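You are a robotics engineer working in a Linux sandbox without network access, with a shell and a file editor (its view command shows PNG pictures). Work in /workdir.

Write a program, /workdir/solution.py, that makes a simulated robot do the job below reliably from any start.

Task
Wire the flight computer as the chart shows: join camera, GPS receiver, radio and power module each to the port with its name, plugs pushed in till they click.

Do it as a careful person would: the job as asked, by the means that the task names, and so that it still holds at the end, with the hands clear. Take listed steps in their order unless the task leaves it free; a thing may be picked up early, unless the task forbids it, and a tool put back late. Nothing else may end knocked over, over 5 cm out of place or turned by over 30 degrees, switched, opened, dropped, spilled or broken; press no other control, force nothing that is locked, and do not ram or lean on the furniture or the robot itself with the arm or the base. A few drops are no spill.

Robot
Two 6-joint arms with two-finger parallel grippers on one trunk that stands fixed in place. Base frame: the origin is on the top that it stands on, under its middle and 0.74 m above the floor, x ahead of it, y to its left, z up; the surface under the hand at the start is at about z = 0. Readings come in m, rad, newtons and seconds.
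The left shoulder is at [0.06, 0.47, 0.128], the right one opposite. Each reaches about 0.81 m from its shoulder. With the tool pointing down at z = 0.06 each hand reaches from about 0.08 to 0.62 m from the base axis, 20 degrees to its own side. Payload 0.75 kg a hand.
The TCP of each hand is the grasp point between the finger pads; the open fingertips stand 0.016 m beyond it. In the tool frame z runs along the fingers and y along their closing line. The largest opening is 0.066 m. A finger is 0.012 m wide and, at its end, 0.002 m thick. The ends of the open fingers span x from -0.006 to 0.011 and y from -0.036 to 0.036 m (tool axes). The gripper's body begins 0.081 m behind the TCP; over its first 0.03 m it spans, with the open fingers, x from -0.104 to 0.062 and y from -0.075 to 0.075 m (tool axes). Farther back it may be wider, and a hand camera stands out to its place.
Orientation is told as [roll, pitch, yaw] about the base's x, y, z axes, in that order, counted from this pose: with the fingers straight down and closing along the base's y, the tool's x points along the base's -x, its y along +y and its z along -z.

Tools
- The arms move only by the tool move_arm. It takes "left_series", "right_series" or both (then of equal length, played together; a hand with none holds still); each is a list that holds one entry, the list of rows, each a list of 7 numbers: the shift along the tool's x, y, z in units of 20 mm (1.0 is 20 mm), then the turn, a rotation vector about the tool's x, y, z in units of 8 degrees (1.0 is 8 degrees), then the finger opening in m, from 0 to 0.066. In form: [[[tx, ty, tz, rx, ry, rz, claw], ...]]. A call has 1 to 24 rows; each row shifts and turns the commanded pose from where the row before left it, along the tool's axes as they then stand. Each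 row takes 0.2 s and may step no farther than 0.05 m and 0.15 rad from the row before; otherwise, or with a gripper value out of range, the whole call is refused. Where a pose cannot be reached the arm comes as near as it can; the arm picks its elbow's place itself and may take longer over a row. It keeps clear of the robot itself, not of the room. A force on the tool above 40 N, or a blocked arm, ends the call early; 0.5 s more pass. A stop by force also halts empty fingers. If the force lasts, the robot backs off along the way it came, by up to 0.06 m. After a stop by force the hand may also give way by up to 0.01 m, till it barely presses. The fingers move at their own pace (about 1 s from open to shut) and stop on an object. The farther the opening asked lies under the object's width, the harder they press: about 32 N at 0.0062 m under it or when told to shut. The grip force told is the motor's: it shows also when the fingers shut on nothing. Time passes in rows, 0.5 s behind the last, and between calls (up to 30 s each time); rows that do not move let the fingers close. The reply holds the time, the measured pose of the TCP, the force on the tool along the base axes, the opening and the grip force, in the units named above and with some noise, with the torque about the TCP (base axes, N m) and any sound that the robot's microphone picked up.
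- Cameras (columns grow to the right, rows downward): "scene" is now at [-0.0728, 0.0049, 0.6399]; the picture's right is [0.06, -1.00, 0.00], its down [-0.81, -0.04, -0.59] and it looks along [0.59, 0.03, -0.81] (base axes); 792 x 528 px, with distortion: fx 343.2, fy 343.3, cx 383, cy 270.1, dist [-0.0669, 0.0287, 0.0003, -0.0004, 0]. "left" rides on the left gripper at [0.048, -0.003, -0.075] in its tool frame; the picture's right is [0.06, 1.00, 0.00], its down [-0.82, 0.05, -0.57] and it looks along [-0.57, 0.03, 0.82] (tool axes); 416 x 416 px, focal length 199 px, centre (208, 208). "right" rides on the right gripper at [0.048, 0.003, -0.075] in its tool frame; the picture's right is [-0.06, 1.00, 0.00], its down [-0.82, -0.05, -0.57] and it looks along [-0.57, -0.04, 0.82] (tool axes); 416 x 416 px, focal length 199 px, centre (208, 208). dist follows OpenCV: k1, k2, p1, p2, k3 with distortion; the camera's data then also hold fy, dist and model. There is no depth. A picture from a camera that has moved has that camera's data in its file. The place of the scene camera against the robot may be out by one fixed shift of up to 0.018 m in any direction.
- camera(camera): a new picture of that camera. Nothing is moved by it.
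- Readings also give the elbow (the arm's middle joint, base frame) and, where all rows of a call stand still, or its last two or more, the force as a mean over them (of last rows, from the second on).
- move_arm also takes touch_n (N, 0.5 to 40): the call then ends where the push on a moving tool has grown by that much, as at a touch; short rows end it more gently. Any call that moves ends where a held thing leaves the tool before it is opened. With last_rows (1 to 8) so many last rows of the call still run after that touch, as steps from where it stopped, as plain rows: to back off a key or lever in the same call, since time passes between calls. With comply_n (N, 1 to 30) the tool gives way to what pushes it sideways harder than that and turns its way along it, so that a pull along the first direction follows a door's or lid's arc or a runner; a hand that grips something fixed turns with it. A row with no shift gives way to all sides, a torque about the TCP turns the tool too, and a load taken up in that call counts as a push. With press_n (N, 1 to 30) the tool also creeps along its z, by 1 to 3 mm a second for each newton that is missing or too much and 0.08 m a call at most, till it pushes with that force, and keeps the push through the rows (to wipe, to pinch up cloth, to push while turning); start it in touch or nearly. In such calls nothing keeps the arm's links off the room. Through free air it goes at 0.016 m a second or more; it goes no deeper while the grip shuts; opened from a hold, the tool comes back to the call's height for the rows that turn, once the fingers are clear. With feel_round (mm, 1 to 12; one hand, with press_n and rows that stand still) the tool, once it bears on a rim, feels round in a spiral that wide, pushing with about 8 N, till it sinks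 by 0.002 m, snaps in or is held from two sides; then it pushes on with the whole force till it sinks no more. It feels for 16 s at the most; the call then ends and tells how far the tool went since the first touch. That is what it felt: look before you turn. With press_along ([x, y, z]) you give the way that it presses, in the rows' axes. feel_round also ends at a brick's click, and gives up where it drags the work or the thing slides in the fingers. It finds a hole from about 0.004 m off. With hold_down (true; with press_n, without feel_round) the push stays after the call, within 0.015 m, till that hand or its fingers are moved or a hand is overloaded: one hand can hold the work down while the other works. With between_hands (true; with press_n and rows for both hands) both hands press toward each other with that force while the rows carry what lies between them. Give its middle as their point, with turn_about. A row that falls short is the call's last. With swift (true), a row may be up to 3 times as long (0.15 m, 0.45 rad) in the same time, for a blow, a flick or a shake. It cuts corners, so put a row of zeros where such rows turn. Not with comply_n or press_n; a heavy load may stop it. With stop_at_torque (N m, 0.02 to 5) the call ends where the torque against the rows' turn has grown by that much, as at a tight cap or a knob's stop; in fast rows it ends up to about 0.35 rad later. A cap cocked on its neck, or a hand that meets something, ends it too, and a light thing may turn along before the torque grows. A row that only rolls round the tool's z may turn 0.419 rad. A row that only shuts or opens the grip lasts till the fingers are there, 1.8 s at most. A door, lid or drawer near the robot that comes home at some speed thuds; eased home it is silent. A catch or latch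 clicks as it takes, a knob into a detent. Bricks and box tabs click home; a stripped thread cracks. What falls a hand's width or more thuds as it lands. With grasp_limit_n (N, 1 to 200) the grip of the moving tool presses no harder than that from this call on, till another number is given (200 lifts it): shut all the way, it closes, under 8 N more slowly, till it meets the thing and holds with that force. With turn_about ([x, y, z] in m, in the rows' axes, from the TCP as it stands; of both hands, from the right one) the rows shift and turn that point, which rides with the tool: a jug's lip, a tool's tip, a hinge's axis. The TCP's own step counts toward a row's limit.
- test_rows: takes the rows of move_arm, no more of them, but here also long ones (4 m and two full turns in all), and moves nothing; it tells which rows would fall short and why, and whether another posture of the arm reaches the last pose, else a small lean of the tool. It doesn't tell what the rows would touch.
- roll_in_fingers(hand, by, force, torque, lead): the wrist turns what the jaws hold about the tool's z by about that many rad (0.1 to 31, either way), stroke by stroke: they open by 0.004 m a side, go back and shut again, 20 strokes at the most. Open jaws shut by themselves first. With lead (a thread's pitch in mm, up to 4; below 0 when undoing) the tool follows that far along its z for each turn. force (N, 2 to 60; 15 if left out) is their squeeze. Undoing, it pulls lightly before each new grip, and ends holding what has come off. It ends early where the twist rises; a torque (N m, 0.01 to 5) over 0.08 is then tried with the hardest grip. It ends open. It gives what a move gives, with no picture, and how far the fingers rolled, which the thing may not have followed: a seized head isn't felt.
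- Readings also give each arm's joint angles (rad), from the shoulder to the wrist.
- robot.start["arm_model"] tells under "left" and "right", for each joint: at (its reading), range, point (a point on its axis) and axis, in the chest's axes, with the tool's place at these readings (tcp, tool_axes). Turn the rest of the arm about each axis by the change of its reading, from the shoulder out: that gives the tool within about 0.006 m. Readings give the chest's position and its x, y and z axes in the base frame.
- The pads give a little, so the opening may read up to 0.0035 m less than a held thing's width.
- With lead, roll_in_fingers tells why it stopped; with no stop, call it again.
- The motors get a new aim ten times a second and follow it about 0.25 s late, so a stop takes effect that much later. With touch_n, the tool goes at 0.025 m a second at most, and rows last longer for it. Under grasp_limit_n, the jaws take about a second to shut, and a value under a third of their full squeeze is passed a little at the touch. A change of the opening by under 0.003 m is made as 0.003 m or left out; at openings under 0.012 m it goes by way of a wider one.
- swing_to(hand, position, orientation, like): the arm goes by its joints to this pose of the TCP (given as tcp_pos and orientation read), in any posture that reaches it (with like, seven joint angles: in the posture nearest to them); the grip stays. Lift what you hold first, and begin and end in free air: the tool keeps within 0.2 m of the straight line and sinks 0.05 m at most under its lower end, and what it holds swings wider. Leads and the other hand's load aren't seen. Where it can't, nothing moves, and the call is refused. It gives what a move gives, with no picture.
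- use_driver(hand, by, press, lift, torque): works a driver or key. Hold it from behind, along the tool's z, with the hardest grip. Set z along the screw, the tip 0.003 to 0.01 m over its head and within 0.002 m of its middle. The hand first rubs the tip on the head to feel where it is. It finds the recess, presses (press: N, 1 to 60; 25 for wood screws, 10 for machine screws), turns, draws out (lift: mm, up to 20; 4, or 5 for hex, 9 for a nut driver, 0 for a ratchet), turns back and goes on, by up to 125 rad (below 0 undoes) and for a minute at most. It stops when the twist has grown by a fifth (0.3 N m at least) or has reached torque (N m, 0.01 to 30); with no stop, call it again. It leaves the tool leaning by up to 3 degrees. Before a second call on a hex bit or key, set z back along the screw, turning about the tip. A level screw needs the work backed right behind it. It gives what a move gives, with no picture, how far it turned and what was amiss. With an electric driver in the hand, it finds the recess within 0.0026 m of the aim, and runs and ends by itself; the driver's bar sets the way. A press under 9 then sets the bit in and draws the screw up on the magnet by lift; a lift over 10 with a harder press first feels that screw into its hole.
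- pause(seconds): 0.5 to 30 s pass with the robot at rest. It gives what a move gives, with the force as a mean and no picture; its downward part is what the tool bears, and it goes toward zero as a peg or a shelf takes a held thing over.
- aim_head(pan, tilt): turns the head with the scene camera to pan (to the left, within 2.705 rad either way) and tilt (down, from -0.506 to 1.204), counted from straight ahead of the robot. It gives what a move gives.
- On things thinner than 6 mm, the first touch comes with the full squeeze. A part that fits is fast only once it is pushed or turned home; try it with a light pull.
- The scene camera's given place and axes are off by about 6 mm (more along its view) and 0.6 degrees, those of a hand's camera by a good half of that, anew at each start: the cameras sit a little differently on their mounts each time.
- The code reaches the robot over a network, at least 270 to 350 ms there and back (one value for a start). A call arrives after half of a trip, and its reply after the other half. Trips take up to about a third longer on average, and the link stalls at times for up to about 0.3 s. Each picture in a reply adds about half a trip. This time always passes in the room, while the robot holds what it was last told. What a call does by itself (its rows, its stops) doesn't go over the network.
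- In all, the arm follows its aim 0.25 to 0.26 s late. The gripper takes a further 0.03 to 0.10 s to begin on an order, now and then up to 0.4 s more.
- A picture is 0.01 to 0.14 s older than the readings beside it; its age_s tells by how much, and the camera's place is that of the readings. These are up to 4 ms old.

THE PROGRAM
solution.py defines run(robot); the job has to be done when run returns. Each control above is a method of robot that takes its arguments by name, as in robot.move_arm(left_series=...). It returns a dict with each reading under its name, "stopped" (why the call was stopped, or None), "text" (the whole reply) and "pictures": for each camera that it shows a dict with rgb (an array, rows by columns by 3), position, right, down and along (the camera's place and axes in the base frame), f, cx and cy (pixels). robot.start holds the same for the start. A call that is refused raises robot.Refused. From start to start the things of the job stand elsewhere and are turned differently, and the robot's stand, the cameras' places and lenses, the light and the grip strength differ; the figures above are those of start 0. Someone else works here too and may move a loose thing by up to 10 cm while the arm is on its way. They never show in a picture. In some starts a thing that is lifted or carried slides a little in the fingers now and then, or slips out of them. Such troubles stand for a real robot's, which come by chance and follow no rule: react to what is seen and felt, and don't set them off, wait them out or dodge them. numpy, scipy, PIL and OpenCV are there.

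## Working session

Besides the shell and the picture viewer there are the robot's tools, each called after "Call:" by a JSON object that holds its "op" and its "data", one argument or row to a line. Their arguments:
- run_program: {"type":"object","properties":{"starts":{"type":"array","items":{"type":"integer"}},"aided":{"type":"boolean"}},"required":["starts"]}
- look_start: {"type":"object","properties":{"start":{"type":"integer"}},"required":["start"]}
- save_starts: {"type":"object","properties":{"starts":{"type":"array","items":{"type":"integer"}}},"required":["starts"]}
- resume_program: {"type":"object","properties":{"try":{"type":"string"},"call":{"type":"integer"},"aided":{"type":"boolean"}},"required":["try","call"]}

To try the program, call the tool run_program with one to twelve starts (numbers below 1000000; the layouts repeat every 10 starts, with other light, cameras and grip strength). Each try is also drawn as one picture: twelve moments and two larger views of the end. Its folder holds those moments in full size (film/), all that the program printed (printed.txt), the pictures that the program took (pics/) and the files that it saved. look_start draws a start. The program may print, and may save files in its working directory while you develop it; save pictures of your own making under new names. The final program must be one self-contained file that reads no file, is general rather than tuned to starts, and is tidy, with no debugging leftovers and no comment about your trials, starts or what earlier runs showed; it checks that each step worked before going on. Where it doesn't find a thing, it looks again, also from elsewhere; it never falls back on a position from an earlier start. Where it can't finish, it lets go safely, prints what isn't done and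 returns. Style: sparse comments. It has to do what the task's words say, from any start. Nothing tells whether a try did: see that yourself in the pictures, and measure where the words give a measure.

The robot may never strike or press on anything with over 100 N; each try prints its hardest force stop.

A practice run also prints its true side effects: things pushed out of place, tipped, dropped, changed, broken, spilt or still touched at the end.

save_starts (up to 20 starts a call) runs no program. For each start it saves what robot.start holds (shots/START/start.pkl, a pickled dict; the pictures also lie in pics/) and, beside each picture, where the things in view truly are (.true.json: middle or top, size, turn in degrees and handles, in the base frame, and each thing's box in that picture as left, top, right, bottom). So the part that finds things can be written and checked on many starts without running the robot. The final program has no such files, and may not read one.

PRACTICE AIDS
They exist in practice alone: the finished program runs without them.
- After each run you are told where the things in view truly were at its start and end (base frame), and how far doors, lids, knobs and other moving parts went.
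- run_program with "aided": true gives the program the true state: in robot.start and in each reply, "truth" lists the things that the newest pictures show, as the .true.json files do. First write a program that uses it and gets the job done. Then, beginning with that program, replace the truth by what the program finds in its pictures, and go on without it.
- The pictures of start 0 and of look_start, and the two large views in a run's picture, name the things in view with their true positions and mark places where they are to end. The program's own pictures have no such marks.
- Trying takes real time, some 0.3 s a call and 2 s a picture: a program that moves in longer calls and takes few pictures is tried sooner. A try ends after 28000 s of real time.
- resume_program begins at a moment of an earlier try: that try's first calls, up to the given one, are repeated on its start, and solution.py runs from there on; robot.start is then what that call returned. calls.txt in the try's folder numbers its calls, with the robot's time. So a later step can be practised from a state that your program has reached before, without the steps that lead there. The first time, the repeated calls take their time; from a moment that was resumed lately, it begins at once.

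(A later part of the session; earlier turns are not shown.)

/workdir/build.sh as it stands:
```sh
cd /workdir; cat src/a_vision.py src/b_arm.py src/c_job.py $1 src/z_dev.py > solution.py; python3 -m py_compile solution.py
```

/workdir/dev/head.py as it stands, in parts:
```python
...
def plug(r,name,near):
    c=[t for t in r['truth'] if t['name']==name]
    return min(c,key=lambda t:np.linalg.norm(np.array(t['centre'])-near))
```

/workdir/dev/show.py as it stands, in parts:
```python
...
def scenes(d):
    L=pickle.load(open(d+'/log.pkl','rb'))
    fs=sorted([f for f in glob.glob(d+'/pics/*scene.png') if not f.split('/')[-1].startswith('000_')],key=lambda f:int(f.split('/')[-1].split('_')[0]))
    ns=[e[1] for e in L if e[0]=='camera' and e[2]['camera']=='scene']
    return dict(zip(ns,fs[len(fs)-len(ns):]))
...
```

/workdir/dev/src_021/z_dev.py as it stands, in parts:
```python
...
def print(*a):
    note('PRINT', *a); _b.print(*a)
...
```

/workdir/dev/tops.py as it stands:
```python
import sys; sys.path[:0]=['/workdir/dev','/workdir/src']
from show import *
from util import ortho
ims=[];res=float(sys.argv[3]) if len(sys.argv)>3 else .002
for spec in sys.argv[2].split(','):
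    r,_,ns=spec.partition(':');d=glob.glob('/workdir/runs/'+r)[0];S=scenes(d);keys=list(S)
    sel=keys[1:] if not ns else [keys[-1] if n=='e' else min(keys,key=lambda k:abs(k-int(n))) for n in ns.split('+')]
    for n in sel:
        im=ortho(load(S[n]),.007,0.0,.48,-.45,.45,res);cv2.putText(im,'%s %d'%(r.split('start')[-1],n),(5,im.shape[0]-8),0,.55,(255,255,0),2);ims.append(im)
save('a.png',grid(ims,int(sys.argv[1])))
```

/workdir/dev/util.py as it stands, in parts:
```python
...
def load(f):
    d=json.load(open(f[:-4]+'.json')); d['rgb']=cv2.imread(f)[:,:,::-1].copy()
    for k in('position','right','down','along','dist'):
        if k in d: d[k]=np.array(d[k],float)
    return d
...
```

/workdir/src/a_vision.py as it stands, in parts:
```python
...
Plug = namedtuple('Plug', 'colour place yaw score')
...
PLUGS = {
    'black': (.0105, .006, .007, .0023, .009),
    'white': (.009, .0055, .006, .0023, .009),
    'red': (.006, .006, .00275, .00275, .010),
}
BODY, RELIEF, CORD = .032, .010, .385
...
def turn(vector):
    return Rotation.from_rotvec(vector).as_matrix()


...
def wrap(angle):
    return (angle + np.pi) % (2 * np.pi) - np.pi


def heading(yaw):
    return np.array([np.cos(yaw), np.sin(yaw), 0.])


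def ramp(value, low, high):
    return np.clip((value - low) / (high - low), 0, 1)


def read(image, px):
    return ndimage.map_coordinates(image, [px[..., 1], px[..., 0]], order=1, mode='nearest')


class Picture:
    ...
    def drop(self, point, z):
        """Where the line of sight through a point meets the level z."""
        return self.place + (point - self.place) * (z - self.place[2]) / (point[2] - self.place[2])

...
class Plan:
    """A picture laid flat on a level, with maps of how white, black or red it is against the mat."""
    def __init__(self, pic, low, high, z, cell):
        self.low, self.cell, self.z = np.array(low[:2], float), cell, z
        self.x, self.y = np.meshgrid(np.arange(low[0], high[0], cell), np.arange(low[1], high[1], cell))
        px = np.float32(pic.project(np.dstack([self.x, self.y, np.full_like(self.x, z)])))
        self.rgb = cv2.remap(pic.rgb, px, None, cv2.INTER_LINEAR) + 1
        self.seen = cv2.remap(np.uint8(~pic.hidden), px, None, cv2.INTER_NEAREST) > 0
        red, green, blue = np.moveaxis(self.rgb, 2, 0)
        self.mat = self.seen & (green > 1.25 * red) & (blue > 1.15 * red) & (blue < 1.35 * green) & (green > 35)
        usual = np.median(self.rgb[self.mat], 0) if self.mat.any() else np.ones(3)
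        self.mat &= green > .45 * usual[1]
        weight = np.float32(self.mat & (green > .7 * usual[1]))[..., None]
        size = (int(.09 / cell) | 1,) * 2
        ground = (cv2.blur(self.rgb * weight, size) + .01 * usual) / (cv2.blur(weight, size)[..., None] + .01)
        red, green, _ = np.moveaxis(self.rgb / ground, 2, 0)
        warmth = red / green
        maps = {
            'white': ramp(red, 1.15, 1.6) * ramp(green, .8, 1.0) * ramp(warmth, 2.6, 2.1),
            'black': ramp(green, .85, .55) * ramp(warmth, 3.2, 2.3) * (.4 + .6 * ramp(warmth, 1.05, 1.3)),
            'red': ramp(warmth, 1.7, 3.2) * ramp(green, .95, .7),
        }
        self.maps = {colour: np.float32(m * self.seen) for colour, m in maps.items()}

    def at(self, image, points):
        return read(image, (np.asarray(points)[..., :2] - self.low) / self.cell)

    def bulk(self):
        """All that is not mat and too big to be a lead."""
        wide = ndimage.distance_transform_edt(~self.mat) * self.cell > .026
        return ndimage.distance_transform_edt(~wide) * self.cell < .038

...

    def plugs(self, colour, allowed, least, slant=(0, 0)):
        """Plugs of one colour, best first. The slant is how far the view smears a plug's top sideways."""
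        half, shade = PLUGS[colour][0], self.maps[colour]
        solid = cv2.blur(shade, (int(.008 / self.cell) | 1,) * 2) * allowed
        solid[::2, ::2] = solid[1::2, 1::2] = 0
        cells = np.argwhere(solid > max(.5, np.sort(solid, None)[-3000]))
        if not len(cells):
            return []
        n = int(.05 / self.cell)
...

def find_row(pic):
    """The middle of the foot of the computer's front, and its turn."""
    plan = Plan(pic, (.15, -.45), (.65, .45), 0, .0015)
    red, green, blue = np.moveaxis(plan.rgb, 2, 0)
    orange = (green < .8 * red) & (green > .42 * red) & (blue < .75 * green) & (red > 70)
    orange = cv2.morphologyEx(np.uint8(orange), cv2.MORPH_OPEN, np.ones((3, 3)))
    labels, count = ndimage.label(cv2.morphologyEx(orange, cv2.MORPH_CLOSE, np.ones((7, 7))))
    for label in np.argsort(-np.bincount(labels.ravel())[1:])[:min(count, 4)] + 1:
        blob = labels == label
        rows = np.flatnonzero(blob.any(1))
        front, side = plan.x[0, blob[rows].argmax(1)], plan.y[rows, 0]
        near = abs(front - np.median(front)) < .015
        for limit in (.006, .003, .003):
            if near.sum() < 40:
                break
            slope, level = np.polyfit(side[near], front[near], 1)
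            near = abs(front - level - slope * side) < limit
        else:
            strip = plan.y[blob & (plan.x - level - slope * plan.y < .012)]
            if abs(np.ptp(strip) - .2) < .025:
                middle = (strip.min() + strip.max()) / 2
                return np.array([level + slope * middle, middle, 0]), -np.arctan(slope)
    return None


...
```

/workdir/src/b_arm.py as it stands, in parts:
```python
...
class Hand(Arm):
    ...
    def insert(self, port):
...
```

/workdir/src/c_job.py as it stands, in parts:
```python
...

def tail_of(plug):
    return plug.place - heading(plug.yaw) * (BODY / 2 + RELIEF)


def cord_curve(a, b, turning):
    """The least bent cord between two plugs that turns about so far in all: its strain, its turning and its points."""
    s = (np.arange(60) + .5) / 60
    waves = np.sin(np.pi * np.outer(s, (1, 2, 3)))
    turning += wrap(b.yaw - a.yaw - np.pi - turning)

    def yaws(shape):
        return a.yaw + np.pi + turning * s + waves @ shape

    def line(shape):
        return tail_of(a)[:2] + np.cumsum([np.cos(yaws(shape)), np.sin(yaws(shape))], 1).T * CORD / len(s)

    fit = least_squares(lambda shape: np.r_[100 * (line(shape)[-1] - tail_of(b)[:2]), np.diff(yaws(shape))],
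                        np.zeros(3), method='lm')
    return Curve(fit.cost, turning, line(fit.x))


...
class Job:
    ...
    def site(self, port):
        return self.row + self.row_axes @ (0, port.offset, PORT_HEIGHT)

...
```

```bash
cd /workdir; python3 dev/sum.py 022
```

```text
== 022_start10
18 whi(255,-114,-6)>radi.RAD r c0.50 tr3.8 P5 P5 tr4.1 P8 SNAP@110 P11
117 whi(280,193,-30)>GPS.GPS l c0.32 tr0.8 P11 SNAP@174 P14
181 whi(268,10,36)>comp.RAD r c0.30 tr3.5 P11 SNAP@235 P14
242 red(243,-294,0)>powe.POW r c0.31 tr2.3 P11 SNAP@295 P14
302 whi(216,78,-18)>comp.GPS l c0.40 tr0.9 P11 SNAP@358 P14
365 bla(291,-48,-12)>comp.CAM r c0.26 STOP@388( the held thing left the too) !388 the right arm was stopped: stopped in row 1 (right hand): th
392 red(249,-160,12)>comp.POW r c0.29 tr3.2 P11 SNAP@447 P14
454 bla(314,82,-12)>came.CAM l c0.48 tr0.8 P8 SNAP@508 P11
515 bla(318,-34,168)>comp.CAM r spin RELAY c1.16 LAY[240.0 65.0 0.0] !549 the right hand felt nothing where it should LAY[240.0 65.0 0.0] !566 the right hand felt nothing where it should
571 bla(268,82,126)>comp.CAM l t0 RELAY c0.99 LAY[165.0 170.0 0.0] !615 the left hand felt nothing where it should LAY[165.0 170.0 0.0] !633 the left hand felt nothing where it should
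638 bla(183,180,12)>comp.CAM l c0.47 !667 the black plug cannot be made out in the fingers LAY[255.0 65.0 0.0]
689 bla(252,68,-6)>comp.CAM r c0.46 !708 the black plug was not gripped by its sides LAY[120.0 140.0 0.0]
728 bla(140,160,66)>comp.CAM l c0.52 tr0.2 P11 SNAP@783 P14
790 END 1.04e+03 cpu 54.6
== 022_start11
18 bla(250,100,6)>comp.CAM l c1.06 tr0.2 P8 SNAP@65 P11
72 whi(184,160,48)>comp.GPS l c0.97 tr1.1 P11 SNAP@120 P14
127 bla(238,229,6)>came.CAM l c0.83 tr0.1 P5 P14 SNAP@187 P17
194 whi(102,264,54)>GPS.GPS l c0.82 tr1.5 P11 SNAP@240 P14
247 whi(244,43,0)>comp.RAD r c0.91 tr3.5 P14 SNAP@297 P17
304 red(184,-176,24)>powe.POW r c0.81 tr2.9 P11 SNAP@357 P14
364 red(138,-54,48)>comp.POW l c0.52 tr1.7 P14 SNAP@421 P17
428 whi(248,-89,6)>radi.RAD r c0.22 tr4.0 P11 SNAP@476 P14
483 END 643 cpu 43
== 022_start12
18 whi(273,258,18)>comp.GPS l c0.56 tr0.7 P14 SNAP@74 P17
81 whi(236,379,48)>GPS.GPS l c0.26 tr1.1 P11 SNAP@130 P14
137 bla(267,56,-12)>comp.CAM l c0.33 tr-0.4 P11 SNAP@187 P14
194 bla(298,184,-24)>came.CAM l c0.30 tr0.2 P11 SNAP@249 P14
256 whi(230,-26,30)>comp.RAD r c0.33 tr3.4 P11 SNAP@305 P14
312 red(232,-197,0)>powe.POW r c0.26 tr2.4 P14 SNAP@367 P17
374 whi(306,-132,18)>radi.RAD r c0.22 tr3.7 P11 SNAP@429 P14
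436 red(246,-48,42)>comp.POW l c0.56 tr1.9 P11 SNAP@489 P14
496 END 651 cpu 40.9
== 022_start13
15 whi(285,-70,-18)>radi.RAD r c0.50 tr4.1 P14 SNAP@79 P17
86 bla(282,126,0)>comp.CAM l c0.48 tr0.0 P14 SNAP@139 P17
146 whi(334,52,-12)>comp.RAD l c0.39 tr3.1 P11 SNAP@205 P14
212 whi(270,212,30)>comp.GPS l c0.41 tr0.9 P11 SNAP@262 P14
269 bla(286,259,18)>came.CAM l c0.19 tr0.5 P5 P5 tr0.1 P8 SNAP@358 P11
365 whi(213,332,48)>GPS.GPS l c0.24 tr1.1 P5 P14 SNAP@437 P17
444 red(306,-252,6)>powe.POW r c0.33 tr2.9 P11 SNAP@502 P14
509 red(286,-122,-6)>comp.POW r RELAY c0.58 LAY[285.0 -10.0 0.0] !547 the right hand felt nothing where it should LAY[285.0 -10.0 0.0] !564 the right hand felt nothing where it should
569 red(284,-11,18)>comp.POW l c0.20 tr1.8 P11 SNAP@619 P14
626 END 787 cpu 51.3
== 022_start14
18 whi(206,181,-6)>GPS.GPS l c0.91 tr0.7 P11 SNAP@72 P14
79 whi(188,-224,-6)>radi.RAD r c0.87 tr4.2 P17 SNAP@131 P20
138 whi(200,-110,6)>comp.RAD r c0.85 tr3.6 P14 SNAP@194 P17
201 red(256,-170,-6)>comp.POW r c0.88 tr2.5 P14 SNAP@251 P17
258 red(254,-302,-24)>powe.POW r c0.76 tr1.8 P11 SNAP@305 P14
312 bla(267,6,24)>comp.CAM r c0.87 tr-1.8 P17 SNAP@365 P20
372 bla(201,126,24)>came.CAM l RELAY c0.76 LAY[240.0 185.0 0.0] !406 the left hand felt nothing where it should LAY[240.0 185.0 0.0] POP@407 !423 the left hand felt nothing where it should 428 changes [(('radio', 'RADIO'), 102, 1), (('computer', 'CAMERA'), 41, 4), (('GPS receiver', 'GPS'), 9, 95), (('power module', 'POWER'), 42, 1), (('computer', 'POWER'), 31, 1), (('computer', 'RADIO'), 96, 1)]
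428 whi(206,37,-42)>comp.GPS l c0.18 tr1.0 P14 SNAP@477 P17
484 bla(237,170,36)>came.CAM l c0.26 tr1.0 P11 SNAP@535 P14
542 whi(284,115,-174)>GPS.GPS l spin RELAY c0.97 LAY[210.0 275.0 0.0] !578 the left hand felt nothing where it should LAY[210.0 275.0 0.0] !595 the left hand felt nothing where it should
601 whi(213,228,156)>GPS.GPS l t0.2 RELAY c1.39 !622 the white plug was not gripped by its sides LAY[240.0 155.0 0.0] !640 the left hand felt nothing where it should LAY[240.0 155.0 0.0] !657 the left hand felt nothing where it should
662 whi(232,142,-12)>GPS.GPS l c0.42 !684 the white plug cannot be made out in the fingers LAY[255.0 95.0 0.0] !702 the left hand felt nothing where it should LAY[255.0 95.0 0.0] !719 the left hand felt nothing where it should
724 whi(240,90,-12)>GPS.GPS l c0.57 tr1.6 P11 SNAP@778 P14
785 END 1.1e+03 cpu 62.7
== 022_start15
18 whi(303,-112,-6)>comp.RAD r c1.10 tr3.1 P11 SNAP@68 P14
75 whi(225,36,6)>comp.GPS r c1.10 tr1.5 P11 SNAP@130 P14
137 bla(351,68,0)>came.CAM l c0.89 tr1.3 P5 P5 tr2.6 P5 P5 tr0.0 P8 SNAP@286 P11
293 red(356,-326,18)>powe.POW r c1.19 tr1.8 P5 P11 SNAP@363 P14
370 red(296,-194,24)>comp.POW r c1.24 tr2.2 P11 SNAP@422 P14
429 whi(297,-244,0)>radi.RAD r c0.77 tr3.0 P14 SNAP@482 P17
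489 bla(340,-59,-30)>comp.CAM r c0.99 tr0.6 P11 SNAP@547 P14
554 whi(218,163,54)>GPS.GPS l c0.18 tr0.2 P11 SNAP@608 P14
615 END 847 cpu 54.1
== 022_start16
18 whi(279,2,-18)>comp.RAD r c0.95 tr3.2 P11 SNAP@69 P14
76 bla(322,265,-12)>came.CAM l c1.04 tr1.4 P11 SNAP@124 P14
131 whi(226,268,-24)>GPS.GPS l c1.02 tr3.9 P11 P11 tr4.5 P11 P11 !237 the white plug has slid too far in the fingers LAY[300.0 215.0 0.0] !255 the left hand felt nothing where it should LAY[300.0 215.0 0.0] !272 the left hand felt nothing where it should
277 whi(189,134,-12)>comp.GPS l c0.96 tr3.5 P11 P8 tr3.4 P5 P5 tr3.0 P11 P11 !441 the white plug did not click into the GPS port of the comput LAY[300.0 170.0 0.0] !459 the left hand felt nothing where it should LAY[300.0 170.0 0.0] !476 the left hand felt nothing where it should
481 bla(290,136,-24)>comp.CAM l c0.53 tr1.9 P11 P11 tr0.5 P11 SNAP@588 P14
595 whi(318,218,-6)>GPS.GPS l c0.54 tr3.7 P11 P11 tr0.9 P11 SNAP@694 P14
701 whi(232,-122,-18)>radi.RAD r c0.54 tr3.7 P14 SNAP@762 P17
769 red(240,-288,-30)>powe.POW r c0.30 tr2.7 P8 SNAP@817 P11
824 red(300,-172,-30)>comp.POW r c0.27 tr3.1 P11 SNAP@880 P14
887 whi(326,169,30)>comp.GPS l c0.37 tr3.3 P11 P11 tr2.4 P11 P11 tr0.6 P11 SNAP@1040 P14
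1047 END 1.37e+03 cpu 70.4
== 022_start17
18 whi(242,193,-12)>GPS.GPS l c0.99 tr1.5 P8 SNAP@70 P11
77 whi(304,-284,6)>radi.RAD r c0.94 tr5.6 P5 P5 !141 the white plug has slid too far in the fingers LAY[300.0 -235.0 0.0] !159 the right hand felt nothing where it should LAY[300.0 -235.0 0.0] !176 the right hand felt nothing where it should
181 whi(288,-150,-6)>comp.RAD r c0.92 tr3.3 P14 SNAP@231 P17
238 red(256,-326,18)>powe.POW r c0.93 tr2.0 P11 SNAP@292 P14
299 bla(279,-6,18)>comp.CAM r c0.86 tr0.5 P11 SNAP@350 P14
357 bla(222,132,24)>came.CAM l RELAY c0.76 LAY[270.0 185.0 0.0] !392 the left hand felt nothing where it should LAY[270.0 185.0 0.0] !409 the left hand felt nothing where it should
414 whi(219,30,-30)>comp.GPS l c0.15 tr1.4 P11 SNAP@473 P14
480 red(237,-192,12)>comp.POW r c0.23 tr2.6 P11 SNAP@528 P14
535 bla(266,175,42)>came.CAM l c0.31 tr0.4 P8 SNAP@581 P11
588 whi(297,-240,6)>radi.RAD r c0.38 tr3.7 P11 SNAP@638 P14
645 END 838 cpu 57.3
== 022_start18
18 whi(285,-186,-30)>radi.RAD r c0.84 tr3.1 P11 SNAP@69 P14
76 bla(336,176,0)>came.CAM l c0.82 tr0.5 P14 SNAP@131 P17
138 whi(332,223,-6)>GPS.GPS l c0.77 tr1.0 P14 SNAP@197 P17
204 bla(326,46,-24)>comp.CAM l c0.79 tr0.3 P11 SNAP@252 P14
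259 red(344,-272,-36)>comp.POW r c0.81 tr2.9 P11 SNAP@313 P14
320 red(262,-317,-66)>powe.POW r c0.09 !326 the POWER port of the power module was not found
329 whi(350,-71,-18)>comp.RAD r c0.21 tr3.0 P14 SNAP@381 P17
388 whi(356,76,0)>comp.GPS l c0.26 tr1.8 P8 SNAP@441 P11
448 red(262,-311,-66)>powe.POW r t0.2 c0.49 tr2.0 P20 SNAP@503 P23
510 END 701 cpu 52.5
== 022_start19
18 whi(216,278,-12)>GPS.GPS l c1.42 tr0.9 P11 SNAP@68 P14
75 bla(300,98,0)>comp.CAM l c2.39 tr0.4 P11 SNAP@128 P14
135 whi(285,-12,0)>comp.RAD r c0.35 tr4.1 P11 SNAP@191 P14
198 whi(286,-143,0)>radi.RAD r c0.35 tr4.2 P11 SNAP@255 P14
262 red(260,-311,0)>powe.POW r c0.42 tr2.0 P14 SNAP@320 P17
327 red(249,-178,-6)>comp.POW r c0.24 tr2.0 P8 SNAP@386 P11
393 whi(198,98,-42)>comp.GPS l c0.41 tr1.7 P11 SNAP@450 P14
467 bla(327,30,-150)>came.CAM l spin RELAY c1.57 !469 the black plug is not where it was
482 bla(327,26,162)>came.CAM r spin RELAY c1.76 !484 the black plug is not where it was
497 bla(327,26,162)>came.CAM l spin RELAY c2.24 !499 the black plug is not where it was
512 bla(207,-112,102)>came.CAM r RELAY c1.89 !514 the black plug is not where it was
527 bla(327,30,-156)>came.CAM r spin RELAY c2.47 !529 the black plug is not where it was
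542 bla(297,222,-12)>came.CAM l RELAY c1.43 LAY[300.0 290.0 0.0] POP@562 580 changes [(('GPS receiver', 'GPS'), 2, 38), (('computer', 'POWER'), 17, 3), (('power module', 'POWER'), 22, 3), (('computer', 'GPS'), 53, 3), (('computer', 'RADIO'), 55, 4), (('computer', 'CAMERA'), 26, 2), (('radio', 'RADIO'), 61, 4)]
580 whi(339,288,12)>GPS.GPS l c0.28 STOP@583( the force on the tool passe) !583 the left arm was stopped: stopped in row 4 (left hand): the 
587 whi(339,288,12)>GPS.GPS l c0.92 STOP@590( the force on the tool passe) !590 the left arm was stopped: stopped in row 4 (left hand): the 
593 whi(338,286,6)>GPS.GPS l c1.57 STOP@596( the force on the tool passe) !596 the left arm was stopped: stopped in row 4 (left hand): the 
599 whi(340,289,12)>GPS.GPS l c2.24 STOP@602( the force on the tool passe) !602 the left arm was stopped: stopped in row 4 (left hand): the 
605 whi(224,127,174)>GPS.GPS l t0 RELAY c0.70 !607 the white plug is not where it was
610 bla(291,290,-180)>came.CAM l t0 RELAY c0.77 !633 the left hand felt nothing where it should
637 bla(285,294,30)>came.CAM l c1.22 tr0.3 P11 SNAP@695 P14
712 whi(261,-10,6)>GPS.GPS r RELAY c1.94 !719 the white plug is not where it was
733 whi(272,121,-180)>GPS.GPS l t0 RELAY c2.13 !735 the white plug is not where it was
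748 whi(272,121,-180)>GPS.GPS l t-0.25 RELAY c2.41 !751 the white plug is not where it was
765 whi(261,-10,6)>GPS.GPS l RELAY c2.14 !767 the white plug is not where it was
780 whi(272,121,-180)>GPS.GPS l spin RELAY c2.75 !782 the white plug is not where it was
795 whi(261,-10,6)>GPS.GPS r t0.2 RELAY c2.37 !801 the white plug is not where it was
815 whi(272,121,-180)>GPS.GPS l spin t0.2 RELAY c2.99 !817 the white plug is not where it was
830 whi(261,-10,6)>GPS.GPS r t0 RELAY c2.64 !837 the white plug is not where it was
851 whi(183,144,-60)>GPS.GPS l t0 RELAY c0.61 !853 the white plug is not where it was
866 whi(183,144,-60)>GPS.GPS l t-0.25 RELAY c0.88 !868 the white plug is not where it was !871 Not done: the GPS port of the GPS receiver.
871 END 1.29e+03 cpu 119
```

```bash
cd /workdir; python3 dev/tops.py 4 022_start19:18+75+393+457,022_start19:540+580+610+637,022_start10:365+392+571+638,022_start10:689+728+e,022_start14:372+428+542+601+e 0.0023; grep "loose\|costs" runs/022_start19/trace.txt | head -8 | cut -c1-150
```

```text
18 loose {'black': [1.01, 0.99], 'white': [1.21, 1.18, 1.15, 1.09], 'red': [1.11, 1.08]}
18 costs x:1.42
75 loose {'black': [0.99], 'white': [1.21, 1.17, 1.16], 'red': [1.11, 1.07]}
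75 costs x:2.39
135 loose {'black': [], 'white': [1.21, 1.21, 1.17], 'red': [1.11, 1.07]}
135 costs x:0.35
198 loose {'black': [], 'white': [1.21, 1.2], 'red': [1.11, 1.07]}
198 costs x:0.35
```

View /workdir/v/a.png

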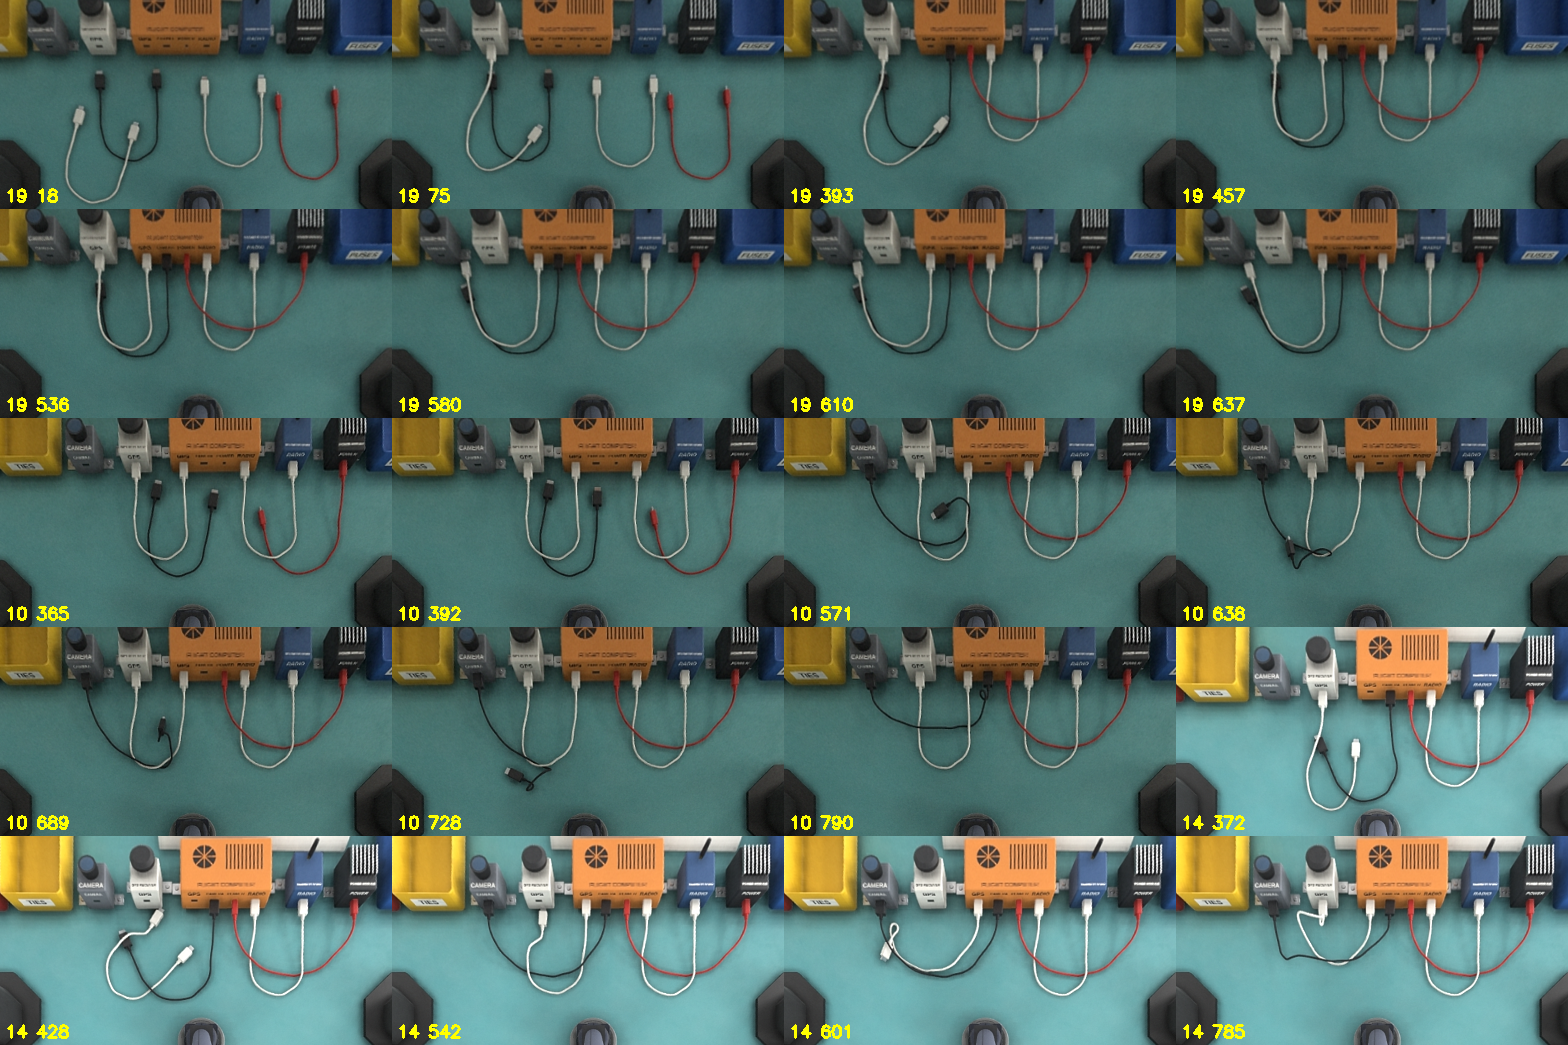

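```bash
cd /workdir; python3 - <<'E'
import pickle,numpy as np
L=pickle.load(open('runs/022_start19/log.pkl','rb'))
for e in L:
    if e[0]=='move_arm' and 581<=e[1]<=586:
        r=e[3];print(e[1],len(e[2]['left_series'][0]),r['left_tcp_pos'],r['left_orientation'],r['left_wrist_force'],r['left_width'],r['stopped'] and r['stopped'][:40])
    if e[0]=='note' and 581<=e[1]<=586: print(e[1],[np.round(a,1) if isinstance(a,np.ndarray) else a for a in e[2]][:6] if e[2][0]!='TEXT' else '')
E
f(){ awk -v a=$2 -v b=$3 '$1>=a&&$1<=b' runs/022_start$1/trace.txt | cut -c1-130; echo; }; f 16 131 205; f 17 98 141
```

```text
581 7 [0.3396, 0.291, 0.0847] [0.0, -0.335, 0.213] [-2.6, 2.6, 0.3] 0.0351 None
582 ['spot', np.float64(1.124037742614746), array([29.,  6.,  0.]), np.float64(-11.999999999999991), np.float32(0.60983616), array([-0.8, -1.4,  7.3])]
583 
583 4 [0.3562, 0.2876, 0.0622] [-0.009, -0.339, 0.037] [0.7, 0.8, -2.8] 0.0351 stopped in row 4 (left hand): the force 
583 ['PRINT', 'the left arm was stopped: stopped in row 4 (left hand): the force on the tool passed its limit at 40 N (the readings are from after the stop); the commanded pose is now the measured one']
584 2 [0.3556, 0.2886, 0.0854] [0.0, -0.333, 0.033] [0.7, 0.4, -3.8] 0.0351 None
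585 5 [0.219, 0.4167, 0.1973] [-0.003, -0.003, -0.007] [-0.5, 0.2, -4.1] 0.0351 None
131 loose {'black': [0.98], 'white': [1.2, 1.2, 1.12], 'red': [1.03, 1.02]}
131 trace [50.0 1.2 50.0 50.0 2.8 50.0]
131 costs x:1.02
131 connect white [226.5 268.0 7.0] -24 ('GPS receiver', 'GPS') left 0 0.35 True
133 locate left ('GPS receiver', 'GPS') 0.832 0.89 [-0.3 -4.7 6.7] [2.1 -3.6 -2.1]
135 spot 1.22 [6.0 5.0 0.0] 0 1 [0.6 -0.2 -2.9] [0.2 0.1 0.4]
138 spot 1.15 [-5.0 -4.0 0.0] -0.45 1 [-2.3 1.1 -1.8] [0.9 0.3 -0.6]
140 feel -0.536 0
141 feel 0.0644 1.1
142 feel 2.06 1
143 feel 5.46 7.2
144 feel 5.36 11.9
144 touch [-1.2 1.4 -0.4] [-6.7 2.3 12.8] w30.4
148 lifted [0.9 -0.7 1.7] [-0.8 -0.7 1.4] w29.8
149 grip 0.017 [-7.5 -0.0 17.6]
153 held 1 7 [-1.2 -0.1 0.9] [0.1 -3.0 0.0]
153 sight 0.924 [-4.6 -4.5 0.7] [-0.3 -0.1 -0.0]
153 at [-39.2 4.5 8.0]
153 front -4.09 17.1
157 held 1 1 [0.0 -0.1 0.2] [0.1 -0.6 0.0]
157 sight 0.302 [-0.3 2.8 2.8] [0.4 0.0 0.0]
157 at [-12.8 0.3 -6.2]
159 feel -0.51 0
160 feel 2.2 -0.348
161 feel 2.59 0.83
162 feel 2.34 2.04
163 feel 2.22 -0.359
164 held 1 1 [0.0 -0.1 -0.1] [0.1 0.1 0.0]
164 sight 0.257 [-0.9 -0.9 1.9] [0.1 0.1 0.1]
164 at [-3.8 -1.5 -6.6]
164 trim [-2.8 0.2 3.9] [-0.9 -1.2 -1.3] w16.8
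170 held 1 1 [-0.0 -0.1 0.1] [0.1 -0.1 -0.0]
170 sight 0.131 [-0.2 -0.8 -1.8] [0.3 0.0 0.0]
170 at [-4.0 0.0 -0.2]
178 held 1 1 [-0.0 -0.1 -0.1] [0.1 0.2 -0.0]
178 sight 0.115 [0.3 1.7 0.5] [0.2 0.0 0.1]
178 at [1.0 1.1 -0.0]
178 push 5 [1.0 1.1 -0.0] [-3.6 -3.1 -1.0] w16.8
179 push 8 [0.8 2.9 -1.5] [-6.9 -1.8 -1.5] w16.8
180 push 11 [0.8 4.1 -0.9] [-8.7 -1.6 -3.9] w16.8
186 held 1 1 [0.0 -0.1 0.0] [0.1 0.0 -0.1]
186 sight 0.131 [-0.2 -0.5 -1.7] [0.3 0.0 0.0]
186 at [-3.8 -0.2 0.3]
192 held 1 1 [-0.0 -0.1 0.0] [0.1 0.0 -0.1]
192 sight 0.117 [-0.0 1.7 0.4] [0.2 0.0 0.0]
192 at [0.8 0.5 -1.2]
192 push 5 [0.8 0.5 -1.2] [-2.9 -0.9 1.3] w16.8
193 push 8 [0.7 0.8 -2.3] [-7.4 -0.1 -1.6] w16.8
194 push 11 [0.3 1.4 -2.1] [-12.3 -1.5 -3.5] w16.8
198 held 1 7 [0.1 -0.1 -0.2] [0.1 0.1 -0.1]
198 sight 0.922 [0.8 1.3 -0.0] [0.1 -0.1 -0.0]
198 at [-43.9 -2.8 1.2]
198 front -3.8 16.7
202 held 0.997 1 [-0.1 -0.1 0.2] [0.1 -0.3 -0.1]
202 sight 0.158 [0.4 2.6 1.8] [0.2 0.1 0.0]
202 at [-11.8 -0.2 -5.6]
204 feel 0.275 0
205 feel -0.34 3.16

99 held 0.967 7 [1.1 0.0 0.4] [-0.0 -7.7 0.1]
99 sight 0.956 [2.4 0.5 2.8] [-0.0 -0.4 -0.1]
99 at [-44.4 0.6 8.5]
99 front -2.01 12.3
103 held 1 1 [0.1 0.0 0.3] [-0.0 -2.0 0.2]
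103 sight 0.178 [0.7 -0.0 1.0] [0.0 0.4 0.1]
103 at [-11.6 -0.2 -5.7]
107 feel 0.634 0
108 feel 0.567 3.13
109 feel 0.532 4.8
110 feel 0.626 5.67
111 held 1 1 [0.1 -0.0 0.0] [0.0 -0.6 0.1]
111 sight 0.134 [0.7 1.2 0.9] [0.0 0.4 0.1]
111 at [-5.3 0.3 -5.9]
111 trim [-4.3 -0.1 5.6] [-4.4 0.6 -2.5] w16.8
120 held 1 1 [0.1 -0.0 -0.1] [0.0 -0.4 0.1]
120 sight 0.139 [0.4 1.1 -0.1] [0.0 0.4 0.1]
120 at [-4.5 -1.0 -1.2]
125 held 1 1 [-0.1 -0.0 0.1] [0.0 0.3 0.0]
125 sight 0.178 [0.6 1.6 -0.2] [0.0 0.3 0.1]
125 at [-0.9 1.4 -0.2]
125 push 5 [-0.9 1.4 -0.2] [-8.2 1.0 0.6] w16.8
130 held 1 1 [-0.0 0.0 0.0] [-0.0 0.1 0.0]
130 sight 0.145 [0.2 1.0 -0.2] [0.0 0.4 0.1]
130 at [-5.0 -0.3 -0.6]
137 held 1 1 [-0.0 0.0 0.0] [-0.0 -0.0 0.0]
137 sight 0.14 [0.2 1.1 0.2] [-0.0 0.3 0.1]
137 at [-0.6 -1.0 -2.1]
137 push 5 [-0.6 -1.0 -2.1] [-4.6 1.0 0.0] w16.8
141 held 0.998 7 [0.1 0.0 -0.2] [-0.0 0.3 0.1]
141 sight 0.96 [-2.6 4.3 0.9] [0.5 0.3 -0.1]
141 at [-40.6 -5.3 -0.3]
141 front 0.107 9.96
141 PRINT the white plug has slid too far in the fingers
141 lay [300.0 -235.0 0.0]
```

```bash
cd /workdir; python3 dev/show.py runs/022_start16 4 153,157,170,198 108,60,200,220,2 && cp v/a.png v/a1.png; python3 dev/show.py runs/022_start17 2 99,103 108,60,200,220,2; cp v/a.png v/a2.png;  python3 dev/show.py runs/022_start19 1 582 108,60,200,220,2; cp v/a.png v/a3.png; python3 dev/show.py runs/022_start18 1 322 8,0,400,416,1.0; python3 -c "
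import cv2,numpy as np,sys
sys.path.insert(0,'dev')
from util import grid
a=[cv2.imread('v/a%s.png'%k) for k in ('1','2','3','')]
cv2.imwrite('v/a.png',np.vstack([a[0],np.hstack([a[1],a[2],np.pad(a[3],((0,24),(0,0),(0,0)))])]))"; awk '$1>=320&&$1<=326' runs/022_start18/trace.txt | cut -c1-150
```

```text
320 loose {'black': [], 'white': [1.22, 1.16], 'red': [1.04]}
320 trace [50.0 50.0 5.8 3.8 50.0 50.0]
320 costs x:0.09
320 connect red [262.5 -317.0 7.0] -66 ('power module', 'POWER') right 0 0.35 True
322 locate right ('power module', 'POWER') 0.858 0.742 [3.7 3.1 -7.3] [0.4 1.2 -1.0]
324 locate right ('power module', 'POWER') 0.849 0.715 [4.4 0.2 -8.5] [0.3 1.1 -1.1]
326 locate right ('power module', 'POWER') 0.86 0.748 [4.9 3.6 -8.1] [0.6 1.3 -1.3]
326 PRINT the POWER port of the power module was not found
```

View /workdir/v/a.png

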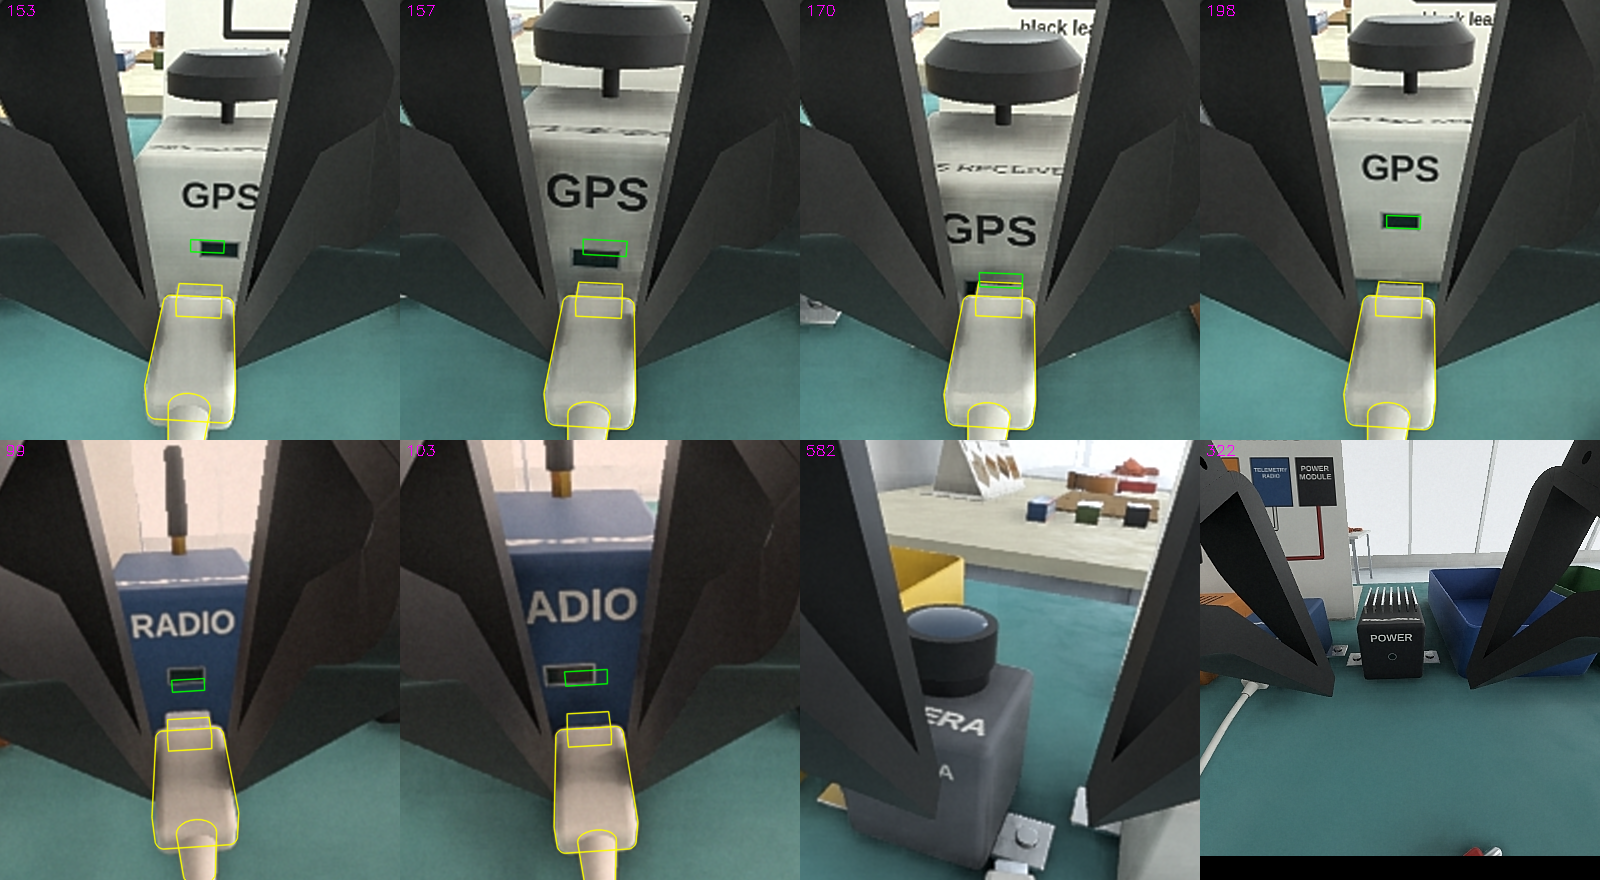

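```bash
cd /workdir; python3 - <<'E'
s=open('src/a_vision.py').read()
s=s.replace("""        self.maps = {colour: np.float32(m * self.seen) for colour, m in maps.items()}
""","""        self.maps = {colour: np.float32(m * self.seen) for colour, m in maps.items()}
        disc = cv2.getStructuringElement(cv2.MORPH_ELLIPSE, (int(.011 / cell) | 1,) * 2)
        self.cords = {colour: cv2.morphologyEx(m, cv2.MORPH_TOPHAT, disc) for colour, m in self.maps.items()}
""")
a=s.index("    def plugs(self");b=s.index("def find_row(")
s=s[:a]+'''    def tail_cord(self, plug):
        """How plainly a cord leaves a plug's tail."""
        run = np.arange(1, 24) * .002
        yaws = plug.yaw + np.pi + np.array([lean + bend * run for lean in (-.2, 0, .2) for bend in range(-30, 31, 5)])
        lines = tail_of(plug)[:2] + np.cumsum(np.dstack([np.cos(yaws), np.sin(yaws)]), 1) * .002
        return ramp(self.at(self.cords[plug.colour], lines), .05, .35).mean(1).max()

    def plugs(self, colour, allowed, least, slant=(0, 0)):
        """Plugs of one colour, best first. The slant is how far the view smears a plug's top sideways."""
        half, shade = PLUGS[colour][0], self.maps[colour]
        crossing = np.max([self.maps[other] for other in ('white', 'red') if other != colour], 0)
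        gaps = cv2.morphologyEx(shade, cv2.MORPH_CLOSE, np.ones((int(.011 / self.cell) | 1,) * 2))
        body = np.maximum(shade, np.minimum(gaps, 2 * cv2.dilate(crossing, np.ones((3, 3)))))
        solid = cv2.blur(body, (int(.008 / self.cell) | 1,) * 2) * allowed
        solid[::2, ::2] = solid[1::2, 1::2] = 0
        cells = np.argwhere(solid > max(.5, np.sort(solid, None)[-3000]))
        if not len(cells):
            return []
        n = int(.04 / self.cell)
        shade, body, mat = (np.pad(image, n) for image in (shade, body, self.mat | ~self.seen))
        x, y = np.meshgrid(*[np.arange(-n, n + 1) * self.cell] * 2)

        def mean(image, zone):
            spots = np.argwhere(zone)
            spots = spots[::len(spots) // 40 + 1]
            return image[cells[:, :1] + spots[:, 0], cells[:, 1:] + spots[:, 1]].mean(1)

        yaws, scores = np.arange(60) * np.pi / 30, []
        for yaw in yaws:
            c, s = np.cos(yaw), np.sin(yaw)
            u, v = x * c + y * s, y * c - x * s
            du, dv = slant[0] * c + slant[1] * s, slant[1] * c - slant[0] * s
            out = np.min([np.maximum(abs(u - k * du) - BODY / 2, abs(v - k * dv) - half) for k in (-1, 0, 1)], 0)
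            quarters = [mean(body, (out < -.0005) & (a * u > 0) & (b * v > .001)) for a, b in product((-1, 1), repeat=2)]
            rim = mean(shade, (out > .0015) & (out < .006) & ((abs(v) > .007) | (u > 0) & (colour != 'white')))
            tail = mean(shade, (u < -.02) & (u > -.04) & (abs(v) < .0025))
            around = mean(mat, (out > .008) & (out < .02))
            fill = (np.min(quarters, 0) + np.mean(quarters, 0)) / 2
            scores.append(fill - .8 * rim + .15 * tail - 2 * np.maximum(.35 - around, 0))
        best, yaws = np.max(scores, 0), wrap(yaws[np.argmax(scores, 0)])
        places = np.c_[self.low + cells[:, ::-1] * self.cell, np.full(len(cells), self.z)]
        found = []
        while best.max() > least and len(found) < 6:
            i = best.argmax()
            ways = [Plug(colour, places[i], wrap(yaws[i] + flip), best[i]) for flip in (0, np.pi)]
            found.append(max(ways, key=lambda plug: self.tail_cord(plug) + .15 * np.cos(plug.yaw)))
            u, v, _ = ((places - places[i]) @ turn(Z * yaws[i])).T
            best[(abs(u) < .032) & (abs(v) < half + .006)] = 0
        return found


'''+s[b:]
s=s.replace("""def ramp(value""","""def tail_of(plug):
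    return plug.place - heading(plug.yaw) * (BODY / 2 + RELIEF)


def ramp(value""")
open('src/a_vision.py','w').write(s)
s=open('src/c_job.py').read()
a=s.index("def tail_of(");b=s.index("def cord_curve(")
s=s[:a]+s[b:]
open('src/c_job.py','w').write(s)
E
sh build.sh; cat > dev/det.py <<'E'
import sys,re; sys.path[:0]=['/workdir/dev','/workdir']
import os,time; os.chdir('/tmp')
from show import scenes
from util import *
import solution as S
from multiprocessing import Pool
def one(d):
    L=pickle.load(open(d+'/log.pkl','rb'));Sc=scenes(d);out=[];true=[];false=[]
    row=[e[2] for e in L if e[0]=='note' and e[2][0]=='row'][0];f=S.find_row(S.Picture(load(Sc[min(Sc)])))
    j=S.Job.__new__(S.Job);j.setbacks=[];j.row,j.row_axes=row[1]/1000,S.turn(S.Z*f[1]);j.plugged=set();port=None;prev=None
    for e in L:
        if e[0]=='note':
            a=e[2]
            if a[0]=='connect': port=[p for p in S.PORTS if str(p[:2])==a[4]][0]
            if a[0]=='TEXT' and 'snap' in a[1]: j.plugged.add(port)
            if a[0]=='changes':
                for dv,nm,x,y in re.findall(r"\(\('([^']+)', '(\w+)'\), (\d+), (\d+)\)",a[1]):
                    if int(x)<int(y): j.plugged-={p for p in S.PORTS if p[:2]==(dv,nm)}
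        if e[0]=='aim_head': pan=e[2]['pan']
        if e[0]=='note' and a[0]=='loose' and e[1] in Sc and pan==0 and e[1]!=prev:
            prev=e[1];pic=S.Picture(load(Sc[e[1]]));pic.place+=row[2]/1000
            plan=S.Plan(pic,(-.12,-.62),(j.row[0]+.08,.62),.007,.0015)
            plan.free=((np.dstack([plan.x,plan.y])-j.row[:2])@j.row_axes[:2,0]<-.008)&(plan.x>-.05)&(abs(plan.y)<.52)&~plan.bulk()
            allowed=plan.free.copy()
            for p in j.plugged:
                q=pic.drop(j.site(p)-j.row_axes[:,0]*.022,plan.z);allowed&=np.hypot(plan.x-q[0],plan.y-q[1])>.022
            for c in S.PLUGS:
                n=sum(p.colour==c and p not in j.plugged for p in S.PORTS);ps=plan.plugs(c,allowed,.35)
                fm=lambda p:'%s(%.0f,%.0f,%.0f)%.2f'%(c[0],*p.place[:2]*1000,np.degrees(p.yaw),p.score)
                for p in ps[:n]:
                    true.append(p.score)
                    if p.score<.72 or abs(p.yaw)>1.5: out.append('%d T %s'%(e[1],fm(p)))
                for p in ps[n:]:
                    false.append(p.score)
                    if p.score>.62: out.append('%d F %s'%(e[1],fm(p)))
    return d[-11:],out,true,false
with Pool(2) as P: R=P.map(one,sorted(sum([glob.glob('/workdir/runs/%s_start*'%r) for r in sys.argv[1].split(',')],[])))
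for d,out,_,_ in R:
    if out: print(d,' | '.join(out[:14]))
print(np.percentile(sum([r[2] for r in R],[]),[1,5,50]),np.percentile(sum([r[3] for r in R],[]),[50,95,99]))
E
time python3 dev/det.py 021,022
```

```text
/021_start4 499 F w(284,247,18)1.11 | 542 F w(285,261,30)1.14
/021_start6 18 F b(284,-161,-30)0.64 | 76 F b(284,-161,-30)0.64
/021_start8 18 F b(332,-260,-36)0.65 | 18 F b(254,-365,-36)0.64 | 83 F b(332,-260,-36)0.66 | 83 F b(252,-364,-36)0.64 | 140 F b(252,-364,-36)0.64 | 140 F b(332,-260,-36)0.64 | 215 F b(252,-364,-36)0.64 | 215 F b(332,-260,-36)0.64 | 329 F b(332,-260,-36)0.64 | 329 F b(252,-364,-36)0.64 | 387 F b(332,-260,-36)0.65 | 387 F b(252,-364,-36)0.64 | 440 F b(332,-260,-36)0.64 | 440 F b(254,-365,-36)0.63
022_start10 571 T b(268,82,126)0.90 | 689 T b(252,68,-6)0.66
022_start14 601 T w(213,228,156)0.84
022_start16 824 F b(285,-162,-30)0.64
022_start18 18 F b(258,-370,-36)0.68 | 76 F b(256,-368,-36)0.67 | 138 F b(256,-368,-36)0.67 | 204 F b(256,-368,-36)0.67 | 204 F w(378,-186,0)0.62 | 259 F b(256,-368,-36)0.67 | 259 F w(378,-186,0)0.62 | 320 F b(255,-304,-66)0.73 | 329 F b(255,-304,-66)0.73 | 388 F b(256,-299,-72)0.70 | 448 F b(256,-299,-72)0.71
022_start19 75 F w(333,231,0)0.63 | 135 F w(333,231,0)0.65 | 198 F w(333,231,0)0.66 | 262 F w(333,231,0)0.65 | 327 F w(333,231,0)0.65 | 393 F w(333,231,0)0.66 | 457 F w(332,232,0)0.63 | 472 F w(332,232,0)0.64 | 487 F w(332,232,0)0.65 | 502 F w(332,232,0)0.65 | 517 F w(332,232,0)0.65 | 532 F w(332,232,0)0.65
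[0.8 0.9 1.1] [0.5 0.6 0.7]
real	1m2.519s
user	1m55.887s
sys	0m1.638s
```

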